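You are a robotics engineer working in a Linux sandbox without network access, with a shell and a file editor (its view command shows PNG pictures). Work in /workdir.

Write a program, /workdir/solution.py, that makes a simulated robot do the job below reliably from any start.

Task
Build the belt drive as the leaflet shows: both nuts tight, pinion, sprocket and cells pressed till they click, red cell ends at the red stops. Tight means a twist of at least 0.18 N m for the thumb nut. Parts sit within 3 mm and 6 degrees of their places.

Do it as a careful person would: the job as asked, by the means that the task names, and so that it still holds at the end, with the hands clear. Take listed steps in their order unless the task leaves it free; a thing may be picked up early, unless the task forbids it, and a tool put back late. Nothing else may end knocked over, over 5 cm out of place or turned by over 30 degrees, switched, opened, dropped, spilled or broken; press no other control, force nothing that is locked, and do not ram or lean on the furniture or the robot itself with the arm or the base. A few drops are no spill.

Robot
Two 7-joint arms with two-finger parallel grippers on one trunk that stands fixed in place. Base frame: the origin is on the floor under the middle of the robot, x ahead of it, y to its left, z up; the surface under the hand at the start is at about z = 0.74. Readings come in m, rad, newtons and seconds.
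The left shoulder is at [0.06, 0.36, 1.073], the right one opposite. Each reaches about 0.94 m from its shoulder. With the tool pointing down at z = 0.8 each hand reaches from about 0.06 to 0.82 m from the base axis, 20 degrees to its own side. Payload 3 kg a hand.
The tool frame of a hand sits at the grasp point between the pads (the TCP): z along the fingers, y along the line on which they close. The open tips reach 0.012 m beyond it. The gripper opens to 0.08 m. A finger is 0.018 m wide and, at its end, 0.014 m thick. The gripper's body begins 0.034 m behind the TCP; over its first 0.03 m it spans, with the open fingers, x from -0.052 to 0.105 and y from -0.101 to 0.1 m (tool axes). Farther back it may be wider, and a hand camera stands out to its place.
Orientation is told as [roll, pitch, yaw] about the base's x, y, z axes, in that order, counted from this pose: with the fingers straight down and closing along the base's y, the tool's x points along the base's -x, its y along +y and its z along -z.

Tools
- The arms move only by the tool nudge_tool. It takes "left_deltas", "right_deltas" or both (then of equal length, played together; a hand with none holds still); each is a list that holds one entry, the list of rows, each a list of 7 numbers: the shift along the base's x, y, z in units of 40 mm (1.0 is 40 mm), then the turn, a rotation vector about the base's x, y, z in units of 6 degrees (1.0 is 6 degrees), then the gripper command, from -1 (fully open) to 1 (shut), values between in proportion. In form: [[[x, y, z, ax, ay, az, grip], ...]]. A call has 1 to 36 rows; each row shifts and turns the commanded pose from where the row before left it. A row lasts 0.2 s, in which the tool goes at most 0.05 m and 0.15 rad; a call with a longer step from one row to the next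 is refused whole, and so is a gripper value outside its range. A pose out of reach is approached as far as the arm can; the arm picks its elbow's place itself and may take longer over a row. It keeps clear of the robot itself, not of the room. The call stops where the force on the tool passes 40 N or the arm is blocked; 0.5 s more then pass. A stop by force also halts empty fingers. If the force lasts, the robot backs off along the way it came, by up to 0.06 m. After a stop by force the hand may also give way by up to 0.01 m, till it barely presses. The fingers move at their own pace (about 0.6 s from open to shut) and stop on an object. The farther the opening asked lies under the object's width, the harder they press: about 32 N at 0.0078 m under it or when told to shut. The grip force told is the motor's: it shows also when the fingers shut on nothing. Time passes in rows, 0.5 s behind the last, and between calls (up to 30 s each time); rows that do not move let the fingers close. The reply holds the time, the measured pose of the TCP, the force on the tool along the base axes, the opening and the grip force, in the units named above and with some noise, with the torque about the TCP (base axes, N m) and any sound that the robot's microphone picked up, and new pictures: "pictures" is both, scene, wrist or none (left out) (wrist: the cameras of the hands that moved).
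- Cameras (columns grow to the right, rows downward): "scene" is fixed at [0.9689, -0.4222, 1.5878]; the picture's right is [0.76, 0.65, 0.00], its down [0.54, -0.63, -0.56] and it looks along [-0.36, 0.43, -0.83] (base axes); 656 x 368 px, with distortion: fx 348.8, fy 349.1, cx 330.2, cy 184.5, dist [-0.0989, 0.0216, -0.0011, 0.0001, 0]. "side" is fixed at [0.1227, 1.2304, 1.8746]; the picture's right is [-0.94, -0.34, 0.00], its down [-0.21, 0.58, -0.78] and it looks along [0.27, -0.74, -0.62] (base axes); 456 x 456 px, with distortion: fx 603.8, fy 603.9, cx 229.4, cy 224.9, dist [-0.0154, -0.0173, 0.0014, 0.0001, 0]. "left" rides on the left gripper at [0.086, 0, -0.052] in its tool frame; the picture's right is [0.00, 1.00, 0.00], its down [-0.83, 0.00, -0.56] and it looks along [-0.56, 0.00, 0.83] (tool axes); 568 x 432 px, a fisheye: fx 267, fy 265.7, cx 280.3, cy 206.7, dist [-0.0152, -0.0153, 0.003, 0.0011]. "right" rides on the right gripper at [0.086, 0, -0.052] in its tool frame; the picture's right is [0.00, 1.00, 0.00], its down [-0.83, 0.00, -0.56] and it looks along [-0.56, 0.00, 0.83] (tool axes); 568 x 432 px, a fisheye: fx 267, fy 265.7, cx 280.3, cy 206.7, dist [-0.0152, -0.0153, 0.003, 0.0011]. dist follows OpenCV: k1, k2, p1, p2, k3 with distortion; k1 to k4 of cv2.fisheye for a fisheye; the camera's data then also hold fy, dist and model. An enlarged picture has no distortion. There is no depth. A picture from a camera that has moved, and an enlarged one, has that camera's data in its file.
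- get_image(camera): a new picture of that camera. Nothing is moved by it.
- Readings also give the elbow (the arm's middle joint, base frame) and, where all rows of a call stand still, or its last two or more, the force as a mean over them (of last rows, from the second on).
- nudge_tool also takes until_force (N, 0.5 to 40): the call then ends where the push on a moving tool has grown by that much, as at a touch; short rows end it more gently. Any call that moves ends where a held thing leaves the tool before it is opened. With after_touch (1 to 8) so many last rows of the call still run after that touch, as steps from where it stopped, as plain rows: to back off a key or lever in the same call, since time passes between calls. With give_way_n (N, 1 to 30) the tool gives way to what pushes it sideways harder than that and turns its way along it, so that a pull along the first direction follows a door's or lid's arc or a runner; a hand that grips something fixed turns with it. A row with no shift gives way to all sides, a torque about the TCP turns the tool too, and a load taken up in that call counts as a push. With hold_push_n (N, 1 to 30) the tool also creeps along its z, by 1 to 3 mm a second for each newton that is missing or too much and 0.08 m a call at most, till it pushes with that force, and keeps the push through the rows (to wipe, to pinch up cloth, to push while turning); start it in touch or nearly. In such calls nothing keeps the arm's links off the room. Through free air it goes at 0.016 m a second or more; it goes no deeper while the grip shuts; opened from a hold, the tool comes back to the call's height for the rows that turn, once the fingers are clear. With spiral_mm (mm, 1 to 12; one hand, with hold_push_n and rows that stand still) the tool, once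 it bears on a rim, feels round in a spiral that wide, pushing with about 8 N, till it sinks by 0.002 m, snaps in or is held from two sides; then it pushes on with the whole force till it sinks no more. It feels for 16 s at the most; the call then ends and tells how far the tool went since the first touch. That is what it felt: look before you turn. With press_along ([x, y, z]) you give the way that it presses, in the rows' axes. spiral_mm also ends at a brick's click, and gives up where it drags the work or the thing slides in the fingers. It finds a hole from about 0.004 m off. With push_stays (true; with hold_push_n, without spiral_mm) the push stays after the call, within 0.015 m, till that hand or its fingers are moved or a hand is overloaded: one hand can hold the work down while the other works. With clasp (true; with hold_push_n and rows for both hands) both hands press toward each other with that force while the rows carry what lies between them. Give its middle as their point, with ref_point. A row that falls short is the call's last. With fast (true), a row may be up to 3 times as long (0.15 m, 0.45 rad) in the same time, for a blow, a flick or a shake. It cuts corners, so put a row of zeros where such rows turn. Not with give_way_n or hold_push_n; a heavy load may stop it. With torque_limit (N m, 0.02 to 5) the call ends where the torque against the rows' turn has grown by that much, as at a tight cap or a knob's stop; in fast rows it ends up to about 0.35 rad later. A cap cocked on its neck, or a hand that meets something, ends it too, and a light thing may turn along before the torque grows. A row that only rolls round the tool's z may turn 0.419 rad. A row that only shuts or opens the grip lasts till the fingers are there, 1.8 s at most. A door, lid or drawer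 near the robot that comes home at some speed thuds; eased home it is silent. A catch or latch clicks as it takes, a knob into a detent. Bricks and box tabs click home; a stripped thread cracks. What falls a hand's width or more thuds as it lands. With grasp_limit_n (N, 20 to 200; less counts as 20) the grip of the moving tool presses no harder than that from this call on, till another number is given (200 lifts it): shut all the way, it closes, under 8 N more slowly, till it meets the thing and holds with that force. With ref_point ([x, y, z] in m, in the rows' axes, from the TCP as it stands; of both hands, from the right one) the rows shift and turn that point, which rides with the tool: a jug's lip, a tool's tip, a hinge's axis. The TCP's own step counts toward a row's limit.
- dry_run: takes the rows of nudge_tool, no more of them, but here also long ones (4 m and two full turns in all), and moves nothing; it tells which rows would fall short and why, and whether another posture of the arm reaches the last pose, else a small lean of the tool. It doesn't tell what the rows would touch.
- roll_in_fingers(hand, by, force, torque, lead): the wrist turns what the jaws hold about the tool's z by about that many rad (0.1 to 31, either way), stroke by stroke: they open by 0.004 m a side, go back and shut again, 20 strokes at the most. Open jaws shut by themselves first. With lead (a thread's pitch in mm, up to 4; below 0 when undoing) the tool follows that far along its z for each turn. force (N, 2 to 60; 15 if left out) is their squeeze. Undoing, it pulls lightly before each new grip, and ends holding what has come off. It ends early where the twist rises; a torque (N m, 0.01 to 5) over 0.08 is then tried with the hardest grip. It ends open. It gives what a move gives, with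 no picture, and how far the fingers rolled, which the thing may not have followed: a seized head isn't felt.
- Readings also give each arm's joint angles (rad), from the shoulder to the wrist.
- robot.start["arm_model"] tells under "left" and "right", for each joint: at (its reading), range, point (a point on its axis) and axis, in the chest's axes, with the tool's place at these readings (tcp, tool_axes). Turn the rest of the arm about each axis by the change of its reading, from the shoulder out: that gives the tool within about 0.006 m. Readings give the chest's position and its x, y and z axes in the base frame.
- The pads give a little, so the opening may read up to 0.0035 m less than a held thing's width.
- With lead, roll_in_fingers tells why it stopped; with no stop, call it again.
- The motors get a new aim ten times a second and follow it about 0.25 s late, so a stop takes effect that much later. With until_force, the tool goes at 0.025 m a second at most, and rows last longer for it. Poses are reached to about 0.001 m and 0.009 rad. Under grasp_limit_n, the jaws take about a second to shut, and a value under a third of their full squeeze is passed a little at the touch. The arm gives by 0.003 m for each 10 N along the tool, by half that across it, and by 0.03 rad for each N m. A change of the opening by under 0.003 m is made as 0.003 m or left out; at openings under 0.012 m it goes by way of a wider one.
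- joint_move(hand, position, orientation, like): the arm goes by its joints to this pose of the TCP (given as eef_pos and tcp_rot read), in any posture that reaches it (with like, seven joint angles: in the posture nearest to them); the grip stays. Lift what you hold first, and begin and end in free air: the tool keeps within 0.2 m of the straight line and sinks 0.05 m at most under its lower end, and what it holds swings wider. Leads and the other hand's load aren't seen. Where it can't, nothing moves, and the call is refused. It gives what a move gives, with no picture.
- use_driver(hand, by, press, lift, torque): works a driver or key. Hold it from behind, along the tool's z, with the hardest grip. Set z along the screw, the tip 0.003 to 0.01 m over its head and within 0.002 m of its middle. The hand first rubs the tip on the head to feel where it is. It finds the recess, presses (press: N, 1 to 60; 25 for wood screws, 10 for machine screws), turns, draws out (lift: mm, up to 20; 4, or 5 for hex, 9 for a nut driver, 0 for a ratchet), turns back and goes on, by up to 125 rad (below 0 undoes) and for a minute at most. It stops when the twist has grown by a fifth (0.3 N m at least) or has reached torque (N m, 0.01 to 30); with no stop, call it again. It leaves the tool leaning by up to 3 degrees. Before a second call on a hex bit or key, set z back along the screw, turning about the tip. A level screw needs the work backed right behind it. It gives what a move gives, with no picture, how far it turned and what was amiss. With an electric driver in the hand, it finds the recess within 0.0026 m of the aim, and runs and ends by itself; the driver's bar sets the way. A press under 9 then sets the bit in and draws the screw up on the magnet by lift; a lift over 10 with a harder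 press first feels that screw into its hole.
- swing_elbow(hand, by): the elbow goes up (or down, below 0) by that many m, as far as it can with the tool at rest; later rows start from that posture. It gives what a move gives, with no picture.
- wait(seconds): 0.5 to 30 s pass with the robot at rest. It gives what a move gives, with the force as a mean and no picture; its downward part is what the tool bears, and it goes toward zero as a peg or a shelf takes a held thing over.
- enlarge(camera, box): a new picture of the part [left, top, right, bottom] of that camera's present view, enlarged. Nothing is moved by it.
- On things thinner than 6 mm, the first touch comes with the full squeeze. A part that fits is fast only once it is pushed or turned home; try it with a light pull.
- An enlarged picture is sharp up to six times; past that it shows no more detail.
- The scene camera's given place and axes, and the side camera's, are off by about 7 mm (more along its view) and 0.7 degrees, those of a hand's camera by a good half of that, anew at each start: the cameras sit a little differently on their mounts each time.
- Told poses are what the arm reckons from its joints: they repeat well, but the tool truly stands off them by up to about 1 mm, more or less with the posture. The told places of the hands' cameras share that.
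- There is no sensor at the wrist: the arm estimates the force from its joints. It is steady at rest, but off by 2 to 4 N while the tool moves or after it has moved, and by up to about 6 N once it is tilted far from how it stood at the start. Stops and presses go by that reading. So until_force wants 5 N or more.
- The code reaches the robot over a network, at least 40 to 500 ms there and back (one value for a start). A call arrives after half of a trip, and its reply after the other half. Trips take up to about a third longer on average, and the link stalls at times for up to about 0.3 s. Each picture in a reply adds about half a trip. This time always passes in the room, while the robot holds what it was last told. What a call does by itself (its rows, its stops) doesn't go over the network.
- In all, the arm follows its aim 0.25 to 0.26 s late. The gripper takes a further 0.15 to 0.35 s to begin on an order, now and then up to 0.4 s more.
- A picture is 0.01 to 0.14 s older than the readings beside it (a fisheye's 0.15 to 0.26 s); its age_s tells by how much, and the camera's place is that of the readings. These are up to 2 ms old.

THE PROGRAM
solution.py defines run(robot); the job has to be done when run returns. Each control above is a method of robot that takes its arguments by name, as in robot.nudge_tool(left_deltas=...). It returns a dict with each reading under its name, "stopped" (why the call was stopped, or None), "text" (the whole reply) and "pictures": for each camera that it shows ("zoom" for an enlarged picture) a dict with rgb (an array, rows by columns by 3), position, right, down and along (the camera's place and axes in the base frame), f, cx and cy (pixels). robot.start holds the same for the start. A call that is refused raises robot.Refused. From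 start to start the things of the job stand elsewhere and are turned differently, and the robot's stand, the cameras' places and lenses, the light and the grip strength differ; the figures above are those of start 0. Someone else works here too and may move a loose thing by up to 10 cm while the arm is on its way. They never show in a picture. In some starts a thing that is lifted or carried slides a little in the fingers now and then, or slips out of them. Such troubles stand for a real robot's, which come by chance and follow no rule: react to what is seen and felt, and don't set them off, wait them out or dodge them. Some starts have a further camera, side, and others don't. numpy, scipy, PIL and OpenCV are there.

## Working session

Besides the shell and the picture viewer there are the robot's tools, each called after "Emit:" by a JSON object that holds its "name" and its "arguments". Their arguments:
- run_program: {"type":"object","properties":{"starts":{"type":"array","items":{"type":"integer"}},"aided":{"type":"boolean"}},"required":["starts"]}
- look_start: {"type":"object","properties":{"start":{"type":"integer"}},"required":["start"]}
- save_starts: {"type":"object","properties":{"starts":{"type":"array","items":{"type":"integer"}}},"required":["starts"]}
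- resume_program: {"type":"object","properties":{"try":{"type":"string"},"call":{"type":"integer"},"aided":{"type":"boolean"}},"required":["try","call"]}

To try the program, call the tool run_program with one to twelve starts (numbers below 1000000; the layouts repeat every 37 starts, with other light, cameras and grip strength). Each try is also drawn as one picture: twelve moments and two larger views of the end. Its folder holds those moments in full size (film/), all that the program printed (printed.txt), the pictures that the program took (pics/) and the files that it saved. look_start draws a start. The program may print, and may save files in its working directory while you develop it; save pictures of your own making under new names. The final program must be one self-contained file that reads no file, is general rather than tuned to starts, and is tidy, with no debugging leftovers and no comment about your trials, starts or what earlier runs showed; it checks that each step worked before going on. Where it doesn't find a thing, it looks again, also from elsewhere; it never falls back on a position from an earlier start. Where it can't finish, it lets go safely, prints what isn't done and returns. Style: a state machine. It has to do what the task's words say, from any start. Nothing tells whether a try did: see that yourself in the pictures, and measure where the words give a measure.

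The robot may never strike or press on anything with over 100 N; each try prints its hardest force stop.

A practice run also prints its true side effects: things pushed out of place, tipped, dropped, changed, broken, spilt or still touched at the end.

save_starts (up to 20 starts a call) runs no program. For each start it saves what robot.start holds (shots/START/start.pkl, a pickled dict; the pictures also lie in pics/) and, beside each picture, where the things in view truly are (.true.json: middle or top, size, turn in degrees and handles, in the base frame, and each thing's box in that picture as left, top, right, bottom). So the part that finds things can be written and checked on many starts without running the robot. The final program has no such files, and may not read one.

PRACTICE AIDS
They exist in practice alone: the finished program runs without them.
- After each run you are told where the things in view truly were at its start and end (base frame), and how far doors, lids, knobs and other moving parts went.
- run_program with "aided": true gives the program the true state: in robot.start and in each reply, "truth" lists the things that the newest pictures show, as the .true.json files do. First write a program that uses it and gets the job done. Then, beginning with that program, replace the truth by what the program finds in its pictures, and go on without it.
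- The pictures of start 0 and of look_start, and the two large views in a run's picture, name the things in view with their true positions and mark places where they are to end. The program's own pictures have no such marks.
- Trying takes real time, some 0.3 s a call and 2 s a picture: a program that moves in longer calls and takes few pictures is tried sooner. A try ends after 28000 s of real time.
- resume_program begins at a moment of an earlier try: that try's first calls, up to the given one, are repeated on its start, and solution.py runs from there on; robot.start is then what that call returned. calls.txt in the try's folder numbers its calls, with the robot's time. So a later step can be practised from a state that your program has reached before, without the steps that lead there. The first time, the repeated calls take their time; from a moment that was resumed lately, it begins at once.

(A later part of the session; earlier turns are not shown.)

```bash
cd /workdir; cat src/50_arm.py src/53_relief.py src/55_bench.py
```

```text
# ---------------------------------------------------------------------------- the robot

POINTING_DOWN = np.diag([-1.0, 1.0, -1.0])
FULL_OPENING = 80


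class Trouble(Exception):
    """Something did not go as planned."""


def attitude_of(tilt, yaw):
    """The tool's rotation when it is yawed about the vertical and then tilted."""
    return turn(tilt) @ turn(Z * yaw) @ POINTING_DOWN


def wrapped(angle):
    return (angle + math.pi) % math.tau - math.pi


class Link:
    """The line to the robot; it keeps the latest readings and counts the clicks that are heard."""

    def __init__(self, robot):
        self.robot, self.readings, self.clicks = robot, dict(robot.start), 0

    def call(self, control, **arguments):
        try:
            reply = getattr(self.robot, control)(**arguments)
        except self.robot.Refused as refusal:
            raise Trouble(f"{control} was refused: {refusal}") from refusal
        self.readings.update(reply)
        self.clicks += any(line.startswith("heard:") and "snap" in line for line in reply["text"].splitlines())
        return reply


class Arm:
    """One arm with its gripper and hand camera."""
    UPPER_ARM, FOREARM, WRIST_OFFSET, WRIST_HEIGHT = 326.6, 392.8, 88, 207
    LONGEST_STRETCH = 713
    HOME_JOINTS = [0.0, 0.3, 0.0, 1.8, 0.0, 1.1, 0.0]

    def __init__(self, link, name):
        self.link, self.name, self.side = link, name, 1 if name == "left" else -1
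        model = link.readings["arm_model"][name]
        self.shoulder = 1000 * np.add(link.readings["chest position"], model["point"][1])
        self.roll_middle, self.roll_reach = np.mean(model["range"][6]), np.ptp(model["range"][6]) / 2
        self.asked_opening, self.load = FULL_OPENING, None
        self.picture = link.call("get_image", camera=name)["pictures"][name]
        axes = np.transpose([self.picture[axis] for axis in ("right", "down", "along")])
        told = pose(1000 * np.asarray(self.picture["position"]), Rotation.from_matrix(axes).as_matrix())
        self.camera = Camera(inverse(self.pose) @ told)

    def reading(self, what):
        return np.asarray(self.link.readings[f"{self.name}_{what}"], float)

    @property
    def pose(self):
        rotation = Rotation.from_euler("xyz", self.reading("tcp_rot")).as_matrix() @ POINTING_DOWN
        return pose(1000 * self.reading("eef_pos"), rotation)

    @property
    def opening(self):
        return 1000 * float(self.reading("width"))

    @property
    def twist(self):
        """How far the upper arm is wound about itself."""
        return abs(self.reading("joint angles")[[0, 2]]).max()

    def view(self, picture=None):
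        return View(picture or self.picture, self.camera, self.pose, self.opening, self.load)

    def view_from(self, tool):
        """The camera's field of view as it would be at another pose."""
        return View(self.picture, self.camera, tool, self.asked_opening, self.load)

    def look(self):
        return self.view(self.link.call("get_image", camera=self.name)["pictures"][self.name])

    def look_closely(self, points, border=10):
        """An enlarged picture of some points and a border round them."""
        wide = self.view()
        pixels, border = wide.project(points), border * wide.pixels_per_mm(np.mean(points, axis=0))
        half = min(max(np.ptp(pixels, axis=0).max() / 2 + border, 48), 200)
        middle = np.clip((pixels.min(0) + pixels.max(0)) / 2, half, wide.size - half)
        box = [*(middle - half), *(middle + half)]
        return self.view(self.link.call("enlarge", camera=self.name, box=[float(x) for x in box])["pictures"]["zoom"])

    def posture(self, tools):
        """For tool poses, with the elbow up: the arm's stretch, the wrist's bend and its roll from mid-range."""
        x, y, z = (tools[..., :3, axis] for axis in range(3))
        top = tools[..., :3, 3] - self.WRIST_HEIGHT * z - self.shoulder
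        outward = unit(top * (1, 1, 0))
        for _ in range(3):
            wrist = top - self.WRIST_OFFSET * outward
            stretch, line = np.linalg.norm(wrist, axis=-1, keepdims=True), unit(wrist)
            cosine = (self.FOREARM ** 2 + stretch ** 2 - self.UPPER_ARM ** 2) / (2 * self.FOREARM * stretch)
            droop = np.arccos(np.clip(cosine, -1, 1)) + 12 * DEG
            forearm = line * np.cos(droop) + unit(line * line[..., 2:] - Z) * np.sin(droop)
            along = (forearm * z).sum(-1, keepdims=True)
            outward = unit(forearm - along * z)
        roll = self.side * np.arctan2(-(outward * y).sum(-1), -(outward * x).sum(-1))
        return stretch[..., 0], np.arccos(along[..., 0]), wrapped(roll - self.roll_middle)

    def strain(self, tools):
        """How awkward tool poses are for the arm; infinite where it cannot take them."""
        stretch, bend, roll = self.posture(tools)
        tilt = np.arccos(np.clip(-tools[..., 2, 2], -1, 1))
        excesses = ((stretch - 670) / 40, (stretch - 700) / 8, (abs(roll) - 90 * DEG) / (70 * DEG), (25 * DEG - bend) / (15 * DEG))
        possible = (stretch < self.LONGEST_STRETCH) & (abs(roll) < self.roll_reach - 10 * DEG) & (tilt < 63 * DEG)
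        return np.where(possible, (tilt / (30 * DEG)) ** 2 + sum(np.maximum(e, 0) ** 2 for e in excesses), np.inf)

    def within_reach(self, tool):
        """The pose, drawn toward the shoulder as far as need be."""
        while self.posture(tool)[0] > self.LONGEST_STRETCH - 5:
            tool = shifted(tool, 5 * unit((self.shoulder - tool[:3, 3]) * (1, 1, 0)))
        return tool

    def tilt_and_yaw(self, tool, roll):
        """A pose's tilt, and its yaw counted on in the way that the wrist's roll allows."""
        tilt = swing(-Z, tool[:3, 2])
        level = tilt.T @ tool[:3, :3] @ POINTING_DOWN
        dx, dy, _ = tool[:3, 3] - self.shoulder
        guess = math.atan2(dy, dx) + self.side * roll
        return rotation_vector(tilt), guess + wrapped(math.atan2(level[1, 0], level[0, 0]) - guess)

    def turn_to(self, tool):
        """How far the wrist has to roll to get to a pose."""
        return abs(self.roll_middle + self.posture(tool)[2] - self.reading("joint angles")[6])

    def route(self, goals, pace=40.0):
        """Poses, one for each row, along straight lines through the goals, easing off at each."""
        poses = [self.pose]
        tilt, yaw = self.tilt_and_yaw(poses[0], self.reading("joint angles")[6])
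        for goal in goals:
            start = poses[-1]
            new_tilt, new_yaw = self.tilt_and_yaw(goal, self.roll_middle + self.posture(goal)[2])
            if abs(wrapped(new_yaw - yaw)) < 0.2:
                new_yaw = yaw + wrapped(new_yaw - yaw)
            shift = goal[:3, 3] - start[:3, 3]
            size = max(np.linalg.norm(shift) / pace, (np.linalg.norm(new_tilt - tilt) + abs(new_yaw - yaw)) / 0.14)
            count = math.ceil(size + min(2.0, 6 * size) + 1e-6)
            speeds = np.minimum(np.minimum(np.arange(count) + 1, count - np.arange(count)), 3)
            for share in np.cumsum(speeds) / speeds.sum():
                attitude = attitude_of(tilt + share * (new_tilt - tilt), yaw + share * (new_yaw - yaw))
                poses.append(pose(start[:3, 3] + share * shift, attitude))
            tilt, yaw = new_tilt, new_yaw
        return poses

    def rows(self, poses):
        grip = 1 - 2 * self.asked_opening / FULL_OPENING
        return [[*map(float, (b[:3, 3] - a[:3, 3]) / 40), *map(float, rotation_vector(b[:3, :3] @ a[:3, :3].T) / (6 * DEG)),
                 float(grip)] for a, b in itertools.pairwise(poses)]

    def nudge(self, poses, **options):
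        """Moves the tool along the poses; gives the last reply."""
        rows = self.rows(poses)
        for first in range(0, len(rows), 36):
            reply = self.link.call("nudge_tool", **{f"{self.name}_deltas": [rows[first:first + 36]]}, **options)
            if reply["stopped"]:
                break
        return reply

    def miss(self, goal):
        """How far the tool is off a pose, a turn counting by what it does 60 mm away."""
        error = inverse(goal) @ self.pose
        return np.linalg.norm(error[:3, 3]) + 60 * np.linalg.norm(rotation_vector(error[:3, :3]))

    def move(self, *goals, tolerance=2.0, pace=40.0):
        """Moves through free air, and corrects the last pose till it is met."""
        for _ in range(4):
            reply = self.nudge(self.route(goals, pace))
            if reply["stopped"]:
                raise Trouble(f"the {self.name} arm was stopped: {reply['stopped']}")
            if self.miss(goals[-1]) < tolerance:
                return
            goals = goals[-1:]
        if self.miss(goals[-1]) > 3 * tolerance + 2:
            raise Trouble(f"the {self.name} arm did not reach its goal")

    def straighten(self, position):
        """Takes the arm into its plainest posture at a position near by, if it can."""
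        with contextlib.suppress(Trouble):
            self.link.call("joint_move", hand=self.name, position=[float(x) for x in position / 1000],
                           orientation=[0.0, 0.0, 0.0], like=self.HOME_JOINTS)

    def feel_towards(self, *goals, pace=5.0):
        """Moves slowly; tells whether something was touched on the way."""
        return bool(self.nudge(self.route(goals, pace), until_force=7)["stopped"])

    def push_down(self, force, *goals, **options):
        """Presses downward, at rest or on the way to some goals."""
        poses = [self.pose] * 5 + (self.route(goals, pace=3) if goals else [self.pose])
        return self.nudge(poses, hold_push_n=force, press_along=[0, 0, -1], **options)

    def set_fingers(self, opening):
        self.asked_opening = min(opening, FULL_OPENING)
        self.nudge([self.pose] * 2)


# ---------------------------------------------------------------------------- clearances

MARGINS = (1, 2, 4, 12)
# How wide a berth the fingers and the gripper's body give to things, and the body's berth below.
TIGHT, FAIR, ROOMY = (1, 2, 1), (1, 4, 3), (4, 12, 6)
BODY_POINTS = np.vstack([solid.surface(5) for solid in HAND_BODY])


@functools.lru_cache(maxsize=32)
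def finger_points(opening):
    points = np.vstack([solid.surface(2.5) for solid in fingers(opening)])
    return points[(points[:, 2] > -9) | (abs(points[:, 1]) > opening / 2 + 13)]


@functools.lru_cache(maxsize=48)
def stamp(shape, place):
    """The corner of a thing's footprint and its heights there, widened by each of the margins."""
    place = np.frombuffer(place).reshape(4, 4)
    points, teeth = apply(place, shape.points), max(solid.teeth for solid in shape.solids)
    low, high = points.min(0).astype(int) - MARGINS[-1] - 3, points.max(0).astype(int) + MARGINS[-1] + 3
    cells, sky = grid(np.arange(low[0], high[0]), np.arange(low[1], high[1]), [low[2]]), 1e5
    eye = (low + high) / 2 * (1, 1, 0) + (sky + low[2]) * Z
    shares = shape.entries(apply(inverse(place), eye), apply(inverse(place), cells.reshape(-1, 3)), -0.3 - teeth).min(0)
    heights = (low[2] + sky * (1 - np.minimum(shares, 1.005)) - 0.3 - teeth).reshape(cells.shape[:2]).astype(np.float32)
    return low[:2], np.array([cv2.dilate(heights, cv2.getStructuringElement(cv2.MORPH_ELLIPSE, (2 * margin + 1,) * 2))
                              for margin in MARGINS])


class Relief:
    """The height of everything on the table, for keeping the hand clear of it."""
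    CORNER, SIZE = np.array([150, -750]), np.array([1000, 1500])

    def __init__(self, things, table):
        self.heights = np.full((len(MARGINS), *self.SIZE), table, np.float32)
        for thing in things:
            corner, heights = stamp(thing.shape, thing.pose.tobytes())
            (i, j), (a, b) = np.maximum(corner - self.CORNER, 0), np.maximum(self.CORNER - corner, 0)
            area = self.heights[:, i:i + heights.shape[1] - a, j:j + heights.shape[2] - b]
            np.maximum(area, heights[:, a:a + area.shape[1], b:b + area.shape[2]], out=area)

    def gaps(self, frames, points, margin):
        """For each frame, how far points that are fixed in it could sink before they touch something."""
        frames = frames.astype(np.float32)
        placed = frames[:, :3, :3] @ points.T.astype(np.float32) + frames[:, :3, 3:]
        i, j = (np.clip(placed[:, k] - self.CORNER[k] + 0.5, 0, self.SIZE[k] - 1).astype(np.int32) for k in (0, 1))
        return (placed[:, 2] - self.heights[MARGINS.index(margin)][i, j]).min(1)

    def clearance(self, tools, opening, berth):
        """How far the hand could sink from each pose."""
        return np.minimum(self.gaps(tools, finger_points(round(opening)), berth[0]) - 0.6,
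                          self.gaps(tools, BODY_POINTS, berth[1]) - berth[2])


# ---------------------------------------------------------------------------- the bench

KIT = [BRIDGE, *GEARS.values(), SPROCKET, MOTOR, CELL, CELL, NUT, NUT, *BUSHES.values(), PINION]
PLATE_HEIGHT = 740 - TABLE_Z


def convincing(kind, sighting):
    """Steel mirrors what is round it, so less is asked of the motor's looks."""
    return sighting.score > (0.42 if kind is MOTOR else 0.5)


def nearest_views(views, point, others, count=3):
    """The pictures that show a point and its surroundings best."""
    around = point + 15 * np.array([Z, Z + X, Z - X, Z + Y, Z - Y])
    return sorted(views, key=lambda view: -view.sees(around, others).mean() ** 2 * view.pixels_per_mm(point))[:count]


def rough_plate(views):
    """Where the plate stands, judged by the work board under it."""
    steps = np.arange(-650, 650, Overview.SPACING)
    patches = Overview(views, grid(steps + 700, steps, [PLATE_HEIGHT + BOARD_Z])).patches("board")
    for patch in patches[:1]:
        middle, sides, angle = cv2.minAreaRect(patch[:, :2].astype(np.float32))
        yaw = wrapped(2 * (angle + 90 * (sides[0] > sides[1])) * DEG) / 2
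        if np.allclose(sorted(sides), (np.ptp(BOARD_X), np.ptp(BOARD_Y)), atol=45):
            return pose((*middle, PLATE_HEIGHT), turn(Z * yaw)) @ pose((-np.mean(BOARD_X), 0, 0))
    return None


def calibrate(camera, plate, views):
    """Learns from close pictures of the plate how a camera really sits; gives the plate's fit."""
    shifts = grid(ticks(-30, 30, 3), ticks(-30, 30, 3), [0]).reshape(-1, 3)
    plate = best_places(PLATE, [plate @ pose(rotation=turn(Z * yaw * DEG)) for yaw in (-3, 0, 3)], shifts, views, ())[0]
    for _ in range(4):
        fit = fit_edges(PLATE, plate, views, (10, 10, 0, 0, 0, 0.05), (8, 8, 6, 4, 3, 2, 1, 0.7, 0.7),
                        mount_doubt=(4, 4, 4, 0.01, 0.01, 0.01), spacing=3)
        camera.mount, plate = camera.mount @ fit.correction, fit.pose
        if np.linalg.norm(fit.correction[:3, 3]) < 0.2:
            break
    return fit


class Bench:
    """What is known of the work place."""

    def __init__(self, plate):
        self.plate, self.furniture, self.parts, self.surveyed = plate, [], [], False

    @property
    def table(self):
        return self.plate[2, 3] + TABLE_Z

    def screens(self, but=None):
        """The things that may hide a part."""
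        parts = [part for part in self.parts if part is not but]
        return [Thing(PLATE, self.plate), Thing(BOARD, self.plate), *self.furniture, *parts]

    def relief(self, but=None):
        return Relief(self.screens(but) + [Thing(shape, self.plate) for shape in FITTINGS], self.table)

    def put_down(self, part, place):
        """Notes a part's place, set onto what lies close under it; gives the shift that this took."""
        part.pose = place
        lowest = part.points[part.points[:, 2] < part.points[:, 2].min() + 1]
        gaps = self.relief(but=part).gaps(np.array([pose(point) for point in lowest]), np.zeros((1, 3)), 1)
        shift = -min(gaps[abs(gaps) < 4.5], default=0.0) * Z
        part.pose = shifted(place, shift)
        if part not in self.parts:
            self.parts.append(part)
        return shift

    def floor(self, points):
        """The height of the table, the board or the plate under some points."""
        local = apply(inverse(self.plate), points)[..., :2]
        level = np.full(local.shape[:-1], float(TABLE_Z))
        for slab in (BOARD.solids[0], PLATE.solids[0]):
            low, high = slab.bounds
            level[((local > low[:2] + 1) & (local < high[:2] - 1)).all(-1)] = high[2]
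        return level + self.plate[2, 3]

    def learn_colour(self, camera, views):
        points = apply(self.plate, grid(ticks(*BOARD_X, 15), ticks(*BOARD_Y, 15), [BOARD_Z]).reshape(-1, 3))
        colours = [sample(view.rgb, view.project(points)[None])[0][view.sees(points, self.screens())] for view in views]
        camera.board_colour = np.median(np.vstack(colours), axis=0)

    def find_furniture(self, views):
        """Finds the leaflet behind the board and the basket beside it, if they are there."""
        shifts = grid(ticks(-20, 20, 5), ticks(-30, 30, 6), [0]).reshape(-1, 3)
        leaning = [turn(Z * yaw * DEG) @ turn(Y * LEAFLET_LEAN) for yaw in range(-15, 16, 6)]
        leaflets = [pose((x, y, LEAFLET_Z), lean) for x in (190, 230, 270) for y in range(-300, 301, 60)
                    for lean in leaning]
        baskets = [pose((x, side * y, TABLE_Z)) for x in range(-120, 201, 40) for y in (490, 550) for side in (-1, 1)]
        for shape, whole, places in ((LEAFLET, LEAFLET, leaflets), (BASKET_RIM, BASKET, baskets)):
            place = best_places(shape, [self.plate @ place for place in places], shifts, views, ())[0]
            for _ in range(4):
                starts = [shifted(turned_about(apply(place, shape.middle), turn(Z * yaw * DEG)) @ place, nudge * Y)
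                          for yaw, nudge in itertools.product((0, -2, 2), (0, -7, 7))]
                fits = [fit_edges(shape, start, views, (8, 8, 0, 0, 0, 0.05), (6, 4, 2, 1), spacing=10) for start in starts]
                place = max(fits, key=lambda fit: fit.support).pose
            if looks(shape, place, np.zeros((1, 3)), views, ())[0] > 0.2:
                self.furniture.append(Thing(whole, place))

    def implausibility(self, kind, place, shifts=np.zeros((1, 3))):
        """What speaks against a place: that the part sinks into the floor, or stands on its head."""
        points = apply(place, kind.shape.points)
        lowest = points[np.argsort(points[:, 2])[::len(points) // 24][:8]] + shifts[:, None]
        sunk = (self.floor(lowest) - lowest[..., 2]).max(1)
        on_its_head = place[2, 2] < -0.6 and kind is not CELL and not kind.reversible
        return 0.03 * np.maximum(sunk - 2.5, 0) + 0.08 * on_its_head

    def search(self, kind, spot, views, but=None, radius=9):
        """Looks for a part that rests, in any attitude, round a spot."""
        others, steps = self.screens(but), ticks(-radius, radius, 3)
        shifts = grid(steps, steps, (-9, -4.5, 0, 8)).reshape(-1, 3)
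        places = [resting(kind, attitude, np.array([*spot[:2], self.floor(spot)])) for attitude in attitudes(kind)]
        starts = best_places(kind.shape, places, shifts, views, others, lambda p: self.implausibility(kind, p, shifts))
        sightings = [settle(kind, start, views, others) for start in starts[:3]]
        for sighting in sightings:
            sighting.score -= self.implausibility(kind, sighting.pose)[0]
        return max(sightings, key=lambda sighting: sighting.score)

    def find_again(self, part, views):
        """Looks closely for a part at and round its last known place."""
        others = self.screens(but=part)
        kept = settle(part.kind, part.pose, views, others)
        if kept.score < 0.8:
            found = self.search(part.kind, apply(part.pose, part.kind.badge.middle), views, but=part)
            kept = found if found.score > kept.score + 0.02 else kept
        return levelled(part.kind, settle(part.kind, kept.pose, views, others, 1.5), views, others)

    def measure_seat(self, step, views):
        """Where a step's seat is for the arm that took these pictures, in its present posture."""
        fit = fit_edges(PLATE, self.plate, views, (1.5, 1.5, 1.5, 0, 0, 0.006), (3, 2, 1, 0.7, 0.7), self.parts)
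        plate = fit.pose if fit.support > 0.25 else self.plate
        seat = plate @ step.seat
        for carrier in [part for part in self.parts if part.kind is step.carrier]:
            start = plate @ inverse(self.plate) @ carrier.pose
            fit = fit_edges(carrier.shape, start, views, (0.5, 0.5, 0, 0, 0, 0), (1.5, 1, 0.6), self.screens(but=carrier))
            seat = shifted(seat, fit.pose[:3, 3] - start[:3, 3])
        return seat

    def find_on_seat(self, step, seat, views):
        """Looks for a part on its seat, or caught above it."""
        kind, others = step.kind, self.screens()
        seated = settle(kind, seat, views, others, 1.5, may_lean=False)
        above = best_places(kind.shape, [shifted(seat, z * Z) for z in ticks(0, step.guide + 2, 3)], np.zeros((1, 3)),
                            views, others)
        caught = max((settle(kind, start, views, others, 3.0) for start in above[:2]), key=lambda found: found.score)
        return caught if caught.score > seated.score + 0.06 else seated

    def free_floor(self, points):
        """Which points of the floor lie neither under the furniture nor at a known part."""
        free = np.ones(points.shape[:-1], bool)
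        for thing in self.furniture + self.parts:
            hull = cv2.convexHull(thing.points[:, :2].astype(np.float32))[:, 0]
            normals = unit(np.roll(hull, -1, 0) - hull)[:, ::-1] * (1, -1)
            free &= (points[..., :2] @ normals.T - (hull * normals).sum(1)).max(-1) > (0 if thing in self.furniture else 4)
        return free

    def missing(self):
        kinds = list(KIT)
        for part in self.parts:
            kinds.remove(part.kind)
        return kinds

    def find_parts(self, views, on_plate=False):
        """Looks in the pictures for all parts whose place is not known, the large and plain ones first."""
        steps = np.arange(-480, 480, Overview.SPACING)
        floor = apply(self.plate, grid(steps[abs(steps) < 340], steps, [0]))
        floor[..., 2] = self.floor(floor)
        overview = Overview(views, floor, (5, 13, 24, 31), self.screens())
        allowed = on_plate | (overview.floor[..., 2] < self.plate[2, 3] - 1)
        for kind in self.missing():
            best = Sighting(None, 0.0)
            for patch in overview.patches(kind.colour, allowed & self.free_floor(overview.floor))[:12]:
                if best.score < 0.78 and kind.may_cover(len(patch) * Overview.SPACING ** 2):
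                    spot = patch.mean(0)
                    radius = np.clip(np.ptp(patch, axis=0).max() / 2 - kind.badge.reach + 6, 9, 18)
                    sighting = self.search(kind, spot, nearest_views(views, spot, self.screens()), radius=radius)
                    middle = apply(sighting.pose, kind.shape.middle)
                    sighting.score -= 0.15 * (not self.free_floor(apply(sighting.pose, kind.badge.middle[None])).all())
                    if all(np.linalg.norm(middle - part.middle) > 9 for part in self.parts):
                        best = max(best, sighting, key=lambda found: found.score)
            if convincing(kind, best):
                self.put_down(Part(kind.shape, best.pose, kind), best.pose)
```

```bash
cd /workdir; cat src/00_head.py src/10_geometry.py src/20_kit.py
```

```text
"""Builds the belt drive of the leaflet with a two-armed robot.

The hand cameras are calibrated on the drive plate, and every part is found by fitting
its known shape to the pictures.  A state machine then takes the leaflet's steps in
order: find a part, plan a grasp, pick it up, measure it in the hand, fit it, press or
tighten it, and check the result.  Lengths are in millimetres, angles in radians.
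"""
import contextlib
import copy
import functools
import itertools
import math
import re
from dataclasses import dataclass, field, replace

import cv2
import numpy as np
from scipy import ndimage
from scipy.spatial.transform import Rotation

# --------------------------------------------------------------------------- geometry

DEG = math.pi / 180
X, Y, Z = np.eye(3)


def unit(v):
    return v / np.maximum(np.linalg.norm(v, axis=-1, keepdims=True), 1e-12)


def turn(vector):
    """The rotation matrix of a rotation vector."""
    return cv2.Rodrigues(np.asarray(vector, float))[0]


def rotation_vector(matrix):
    return Rotation.from_matrix(matrix).as_rotvec()


def angle_between(a, b):
    return math.atan2(np.linalg.norm(np.cross(a, b)), np.dot(a, b))


def swing(a, b):
    """The smallest rotation that takes direction a to direction b."""
    axis = np.cross(a, b)
    if np.linalg.norm(axis) < 1e-9:
        axis = np.cross(a, X if abs(a[0]) < 0.9 else Y)
    return turn(unit(axis) * angle_between(a, b))


def pose(position=(0, 0, 0), rotation=np.eye(3)):
    matrix = np.eye(4)
    matrix[:3, :3], matrix[:3, 3] = rotation, position
    return matrix


def inverse(matrix):
    return pose(-matrix[:3, 3] @ matrix[:3, :3], matrix[:3, :3].T)


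def shifted(matrix, shift):
    return pose(matrix[:3, 3] + shift, matrix[:3, :3])


def turned_about(point, rotation):
    return pose(point - rotation @ point, rotation)


def apply(matrix, points):
    return np.asarray(points, float) @ matrix[:3, :3].T + matrix[:3, 3]


def segment(start, end, spacing):
    """Points along a straight edge, and its direction at each."""
    start, span = np.asarray(start, float), np.subtract(end, start)
    count = max(1, round(np.linalg.norm(span) / spacing))
    points = start + np.outer((np.arange(count) + 0.5) / count, span)
    return points, np.tile(unit(span), (count, 1))


def circle(centre, radius, spacing):
    """Points round a level circle, and its direction at each."""
    angles = np.linspace(0, math.tau, max(8, round(math.tau * radius / spacing)), endpoint=False)
    outward = np.c_[np.cos(angles), np.sin(angles), 0 * angles]
    return np.add(centre, radius * outward), outward[:, [1, 0, 2]] * (-1, 1, 0)


def ticks(low, high, spacing):
    return np.linspace(low, high, math.ceil((high - low) / spacing) + 1)


@dataclass(frozen=True)
class Cylinder:
    """An upright cylinder; teeth reach that far to either side of its radius."""
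    radius: float
    bottom: float
    top: float
    colour: str
    x: float = 0
    y: float = 0
    teeth: float = 0

    def edges(self, eye, spacing):
        towards = eye[:2] - (self.x, self.y)
        bearing = math.atan2(towards[1], towards[0])
        spread = math.acos(min(1, self.radius / max(np.linalg.norm(towards), 1e-6)))
        for angle in (bearing - spread, bearing + spread):
            x, y = self.x + self.radius * math.cos(angle), self.y + self.radius * math.sin(angle)
            yield segment((x, y, self.bottom), (x, y, self.top), spacing)
        for z in (self.bottom, self.top):
            yield circle((self.x, self.y, z), self.radius, spacing)

    def entry(self, eye, rays, slack):
        """How far along each ray the solid, shrunk by slack, begins (inf if missed)."""
        offset = eye[:2] - (self.x, self.y)
        a = rays[:, 0] ** 2 + rays[:, 1] ** 2 + 1e-12
        b = rays[:, :2] @ offset
        square = b * b - a * (offset @ offset - (self.radius - slack) ** 2)
        root = np.sqrt(np.maximum(square, 0))
        caps = np.subtract((self.bottom + slack, self.top - slack), eye[2]) / (rays[:, 2:] + 1e-12)
        near = np.maximum((-b - root) / a, caps.min(1))
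        far = np.minimum((-b + root) / a, caps.max(1))
        return np.where((square > 0) & (far > near) & (far > 0), near, np.inf)

    def surface(self, spacing):
        radius = self.radius + self.teeth
        rings = [(radius, z) for z in ticks(self.bottom, self.top, 2 * spacing)]
        rings += [(r, z) for r in np.arange(radius - 2 * spacing, 0, -2 * spacing) for z in (self.bottom, self.top)]
        return np.vstack([circle((self.x, self.y, z), r, spacing)[0] for r, z in rings])


@dataclass(frozen=True)
class Box:
    x: tuple
    y: tuple
    z: tuple
    colour: str
    teeth: float = 0

    @property
    def bounds(self):
        return np.sort([self.x, self.y, self.z], axis=1).T.astype(float)

    @property
    def corners(self):
        return np.array(list(itertools.product(self.x, self.y, self.z)), float)

    def edges(self, eye, spacing):
        corners = self.corners
        for index, bit in itertools.product(range(8), (1, 2, 4)):
            if not index & bit:
                yield segment(corners[index], corners[index | bit], spacing)

    def entry(self, eye, rays, slack):
        low, high = self.bounds
        first, second = (low + slack - eye) / (rays + 1e-12), (high - slack - eye) / (rays + 1e-12)
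        near, far = np.minimum(first, second).max(1), np.maximum(first, second).min(1)
        return np.where((far > near) & (far > 0), near, np.inf)

    def surface(self, spacing):
        low, high = self.bounds
        grid = np.stack(np.meshgrid(*(ticks(a, b, spacing) for a, b in zip(low, high))), -1).reshape(-1, 3)
        return grid[((grid == low) | (grid == high)).any(1)]


@dataclass(frozen=True)
class Ring:
    """A circular edge on a face, such as the mouth of a bore."""
    radius: float
    z: float
    x: float = 0
    y: float = 0
    teeth: float = 0

    def edges(self, eye, spacing):
        yield circle((self.x, self.y, self.z), self.radius, spacing / 2)


class Shape:
    """Solids and marks in a frame of their own."""

    def __init__(self, *members):
        self.members = members
        self.solids = [member for member in members if not isinstance(member, Ring)]
        self.points = np.vstack([solid.surface(3 if isinstance(solid, Cylinder) else 4) for solid in self.solids])
        self.middle = (self.points.min(0) + self.points.max(0)) / 2
        self.reach = np.linalg.norm(self.points - self.middle, axis=1).max()

    def entries(self, eye, points, slack=0.0):
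        """For each solid, the share of the way from the eye to each point at which it is met."""
        return np.array([solid.entry(eye, points - eye, slack) for solid in self.solids])

    def hides(self, eye, points, slack=0.15):
        return self.entries(eye, points, slack).min(0) < 1

    def outline(self, eye, spacing):
        """The edges seen from the eye: points, their directions, and the size of their teeth."""
        runs = [(points, tangents, np.full(len(points), float(member.teeth)))
                for member in self.members for points, tangents in member.edges(eye, spacing)]
        points, tangents, teeth = (np.concatenate(column) for column in zip(*runs))
        seen = ~self.hides(eye, points)
        return points[seen], tangents[seen], teeth[seen]


# ----------------------------------------------------------------------------- the kit
# The plate's frame has its origin in the middle of the plate's top face, with the cell
# holders toward -x and the red stops toward -y.  A part's axis is its z.

ROW_X, WELL_Y, POST_Y = 26, 58, 88
SHAFT_Y = {"white": 26, "yellow": -6, "blue": -42}
BUSH_LENGTH = {"white": 26, "yellow": 34, "blue": 42}
HOLDER_X, HOLDER_Y = -40, 38
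SHAFT_TOP, POST_TOP, STUD_TOP = 65, 56, 74
BOARD_Z, TABLE_Z = -12, -21
BOARD_X, BOARD_Y = (-123, 167), (-340, 340)
SIGNS = list(itertools.product((-1, 1), repeat=2))


def holder(x, y):
    yield Box((x - 11, x + 11), (y - 29, y + 29), (0, 2.7), "black")
    yield Box((x - 8, x + 8), (y - 29, y - 25.7), (2.7, 15), "red")
    yield Box((x - 8, x + 8), (y + 25.7, y + 29), (2.7, 15), "black")
    for a, b in SIGNS:
        yield Box((x + a * 7.6, x + a * 10.7), (y + b * 17.4, y + b * 22.7), (2.7, 11.3), "black")


def cradle(x, y):
    yield Box((x - 11, x + 11), (y - 22, y + 22), (BOARD_Z, -6), "wood")
    for a, b in SIGNS:
        yield Box((x + a * 7.7, x + a * 11), (y + b * 16, y + b * 22), (-6, -1), "wood")


def peg(x, y):
    yield Cylinder(10, BOARD_Z, -4, "wood", x, y)
    yield Cylinder(2.2, -4, 1.5, "wood", x, y)


PLATE = Shape(
    Box((-60, 60), (-102, 102), (BOARD_Z, 0), "white"), Ring(14.7, 0, ROW_X, WELL_Y),
    *(Cylinder(2.5, 0, SHAFT_TOP - 1, "steel", ROW_X, y) for y in SHAFT_Y.values()),
    *(Cylinder(6, 0, POST_TOP, "brass", ROW_X, y) for y in (POST_Y, -POST_Y)),
    *(Cylinder(3, POST_TOP, STUD_TOP, "steel", ROW_X, y) for y in (POST_Y, -POST_Y)),
    *holder(HOLDER_X, HOLDER_Y), *holder(HOLDER_X, -HOLDER_Y))
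BOARD = Shape(Box(BOARD_X, BOARD_Y, (TABLE_Z, BOARD_Z), "board"))
FITTINGS = [
    Shape(*(Box((a * 60.5, a * 71), (-50, 50), (BOARD_Z, -4), "wood") for a in (-1, 1)),
          *(Box((-28, 28), (b * 102.5, b * 113), (BOARD_Z, -4), "wood") for b in (-1, 1))),
    Shape(*(Box((104, 140), (y - 4, y + 4), (BOARD_Z, -2), "wood") for y in (-65, 65))),
    *(Shape(*peg(x, y)) for x in (-63, 22) for y in (-170, -255)),
    *(Shape(*cradle(97, y)) for y in (-170, -255)),
    *(Shape(Cylinder(2, BOARD_Z, -2, "wood", 2, y)) for y in (165, 225, 285)),
    *(Shape(Cylinder(2.6, BOARD_Z, -2, "wood", 72, y)) for y in (165, 225)),
    Shape(Cylinder(4, BOARD_Z, -4, "wood", -63, 225))]
LEAFLET = Shape(Box((0, 6), (-210, 210), (0, 297), "white"))
LEAFLET_Z, LEAFLET_LEAN = TABLE_Z + 4.7, 30 * DEG
BASKET = Shape(Box((-132, 132), (-107, 107), (0, 80), "white"), Box((-112, 112), (-127, 127), (0, 80), "white"),
               *(Cylinder(20, 0, 80, "white", a * 112, b * 107) for a, b in SIGNS))
BASKET_RIM = Shape(*(Box((a * 128.5, a * 131.5), (-100, 100), (79.5, 80), "white") for a in (-1, 1)),
                   *(Box((-105, 105), (b * 123.5, b * 126.5), (79.5, 80), "white") for b in (-1, 1)))


@dataclass(frozen=True, eq=False)
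class Kind:
    """A kind of part.

    The pads take it across its axis, where it is `width` wide, at one of `heights`, the first
    for choice.  `disc` is the height of a wider portion below that.
    """
    name: str
    shape: Shape
    colour: str
    width: float
    heights: tuple
    disc: float = 0
    reversible: bool = False

    @property
    def length(self):
        return self.shape.points[:, 2].max()

    def badge(self):
        """The portion of the part that has its main colour."""
        return Shape(*(solid for solid in self.shape.solids if solid.colour == self.colour))

    def may_cover(self, area):
        """Whether a patch of its colour, seen from above, is about the right size."""
        face = np.prod(np.sort(np.ptp(self.badge.points, axis=0))[1:])
        return 0.15 * face < area < 3 * face + 900


def bored(radius, length, *solids):
    return Shape(*solids, Ring(radius, 0), Ring(radius, length))


def bush(colour):
    length = BUSH_LENGTH[colour]
    return Kind(f"{colour} bush", bored(2.85, length, Cylinder(6, 0, length, colour)), colour,
                12, (length - 8, length / 2), reversible=True)


def gear(colour):
    shape = bored(2.85, 16, Cylinder(23.9, 0, 6, colour, teeth=1.1), Cylinder(7.9, 6, 16, colour, teeth=1.1))
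    return Kind(f"{colour} gear", shape, colour, 15, (12.5,), disc=6)


CELL = Kind("cell", Shape(Cylinder(7, 0, 34, "green"), Cylinder(7, 34, 50, "red")), "red", 14, (25, 15, 35))
MOTOR = Kind("motor", Shape(Cylinder(14, 0, 5, "black"), Cylinder(14, 5, 31, "steel"), Ring(13, 32),
                            Cylinder(5, 31, 34, "steel"), Cylinder(2, 34, 43, "steel")), "steel", 28, (26, 18))
PINION = Kind("pinion", bored(2.35, 10, Cylinder(7.9, 0, 10, "brass", teeth=1.1)), "brass", 15, (6.5,),
              reversible=True)
BUSHES = {colour: bush(colour) for colour in SHAFT_Y}
GEARS = {"white": gear("white"), "yellow": gear("yellow"),
         "blue": Kind("blue gear", Shape(Cylinder(27.9, 0, 6, "blue", teeth=1.1), Cylinder(7, 6, 24, "blue"),
                                         Cylinder(4, 24, 34, "steel"), Ring(2.85, 0)), "blue", 14, (17,), disc=6)}
BRIDGE = Kind("bridge", Shape(Box((-13, 13), (-99, 99), (0, 5), "red"), *(
    Ring(radius, z, 0, y) for z in (0, 5)
    for radius, y in ((3.3, POST_Y), (3.3, -POST_Y), (2.9, SHAFT_Y["white"]), (2.9, SHAFT_Y["yellow"]),
                      (7.5, SHAFT_Y["blue"])))), "red", 26, (0.5,))
NUT = Kind("thumb nut", bored(3.35, 15, Cylinder(7, 0, 5, "brass"), Cylinder(12.7, 5, 15, "brass", teeth=0.3)),
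           "brass", 25, (11,))
SPROCKET = Kind("sprocket", bored(4.35, 15, Cylinder(18.2, 0, 5, "black", teeth=1.8), Cylinder(10, 5, 15, "black")),
                "black", 20, (11.5,), disc=5)


@dataclass(eq=False)
class Thing:
    shape: Shape
    pose: np.ndarray

    @property
    def middle(self):
        return apply(self.pose, self.shape.middle)

    @property
    def points(self):
        return apply(self.pose, self.shape.points)


@dataclass(eq=False)
class Part(Thing):
    kind: Kind
    fitted: bool = False


@dataclass(frozen=True, eq=False)
class Step:
    """A step of the leaflet.

    `seat` is the part's place in the plate's frame.  Counted from there upward, it meets what
    guides it at `guide`, comes to rest at `rest` before it is pressed or screwed home, and may
    be let go at up to `drop`.  The fingers may lean from its axis by up to `lean` degrees.
    """
    title: str
    kind: Kind
    seat: np.ndarray
    guide: float
    rest: float = 0
    drop: float = 0
    lean: float = 0
    carrier: Kind = None

    @property
    def clicks(self):
        return self.kind in (CELL, PINION, SPROCKET)


def in_row(y, z):
    return pose((ROW_X, y, z))


STEPS = [
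    *(Step(f"press the {which} cell in", CELL, pose((HOLDER_X, y + 25, 10), turn(X * 90 * DEG)), 12, rest=5, lean=180)
      for which, y in (("first", -HOLDER_Y), ("second", HOLDER_Y))),
    Step("set the motor in its well", MOTOR, in_row(WELL_Y, -9), 9, drop=2, lean=20),
    Step("press the pinion on", PINION, in_row(WELL_Y, 25), 10, rest=1, lean=20, carrier=MOTOR),
    *(Step(f"put the {colour} bush on", BUSHES[colour], in_row(y, 0), SHAFT_TOP, drop=44, lean=60)
      for colour, y in SHAFT_Y.items()),
    *(Step(f"put the {colour} gear on", GEARS[colour], in_row(y, BUSH_LENGTH[colour]), SHAFT_TOP - BUSH_LENGTH[colour],
           drop=6, lean=30) for colour, y in SHAFT_Y.items()),
    Step("put the bridge on", BRIDGE, in_row(0, POST_TOP), STUD_TOP - POST_TOP + 2, drop=2, lean=50),
    *(Step(f"tighten the {which} nut", NUT, in_row(y, POST_TOP + 5), STUD_TOP - POST_TOP - 5, rest=5.5)
      for which, y in (("first", POST_Y), ("second", -POST_Y))),
    Step("press the sprocket on", SPROCKET, in_row(SHAFT_Y["blue"], 66), 10, rest=1, lean=20, carrier=GEARS["blue"]),
]


PAD_CENTRE = 7


def fingers(opening):
    half = opening / 2
    return [Box((-breadth, breadth), (side * half, side * (half + thickness)), z, "grey") for side in (-1, 1)
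            for breadth, thickness, z in ((9, 14, (-8, 12)), (10, 20, (-18, -8)), (10.5, 27, (-34, -18)))]


# The gripper in its tool frame: body, motor box, camera, its bracket, and the wrist.
HAND_BODY = [Box((-21, 21), (-101, 101), (-100, -34), "grey"), Box((-52, -20), (-16, 16), (-85, -46), "grey"),
             Box((66, 106), (-14, 14), (-75, -34), "grey"), Box((20, 80), (-14, 14), (-100, -58), "grey"),
             Cylinder(55, -250, -95, "grey")]


def hand_shape(opening):
    """What the hand camera sees of its own gripper, at an opening in whole millimetres."""
    return Shape(*fingers(opening), HAND_BODY[0])
```

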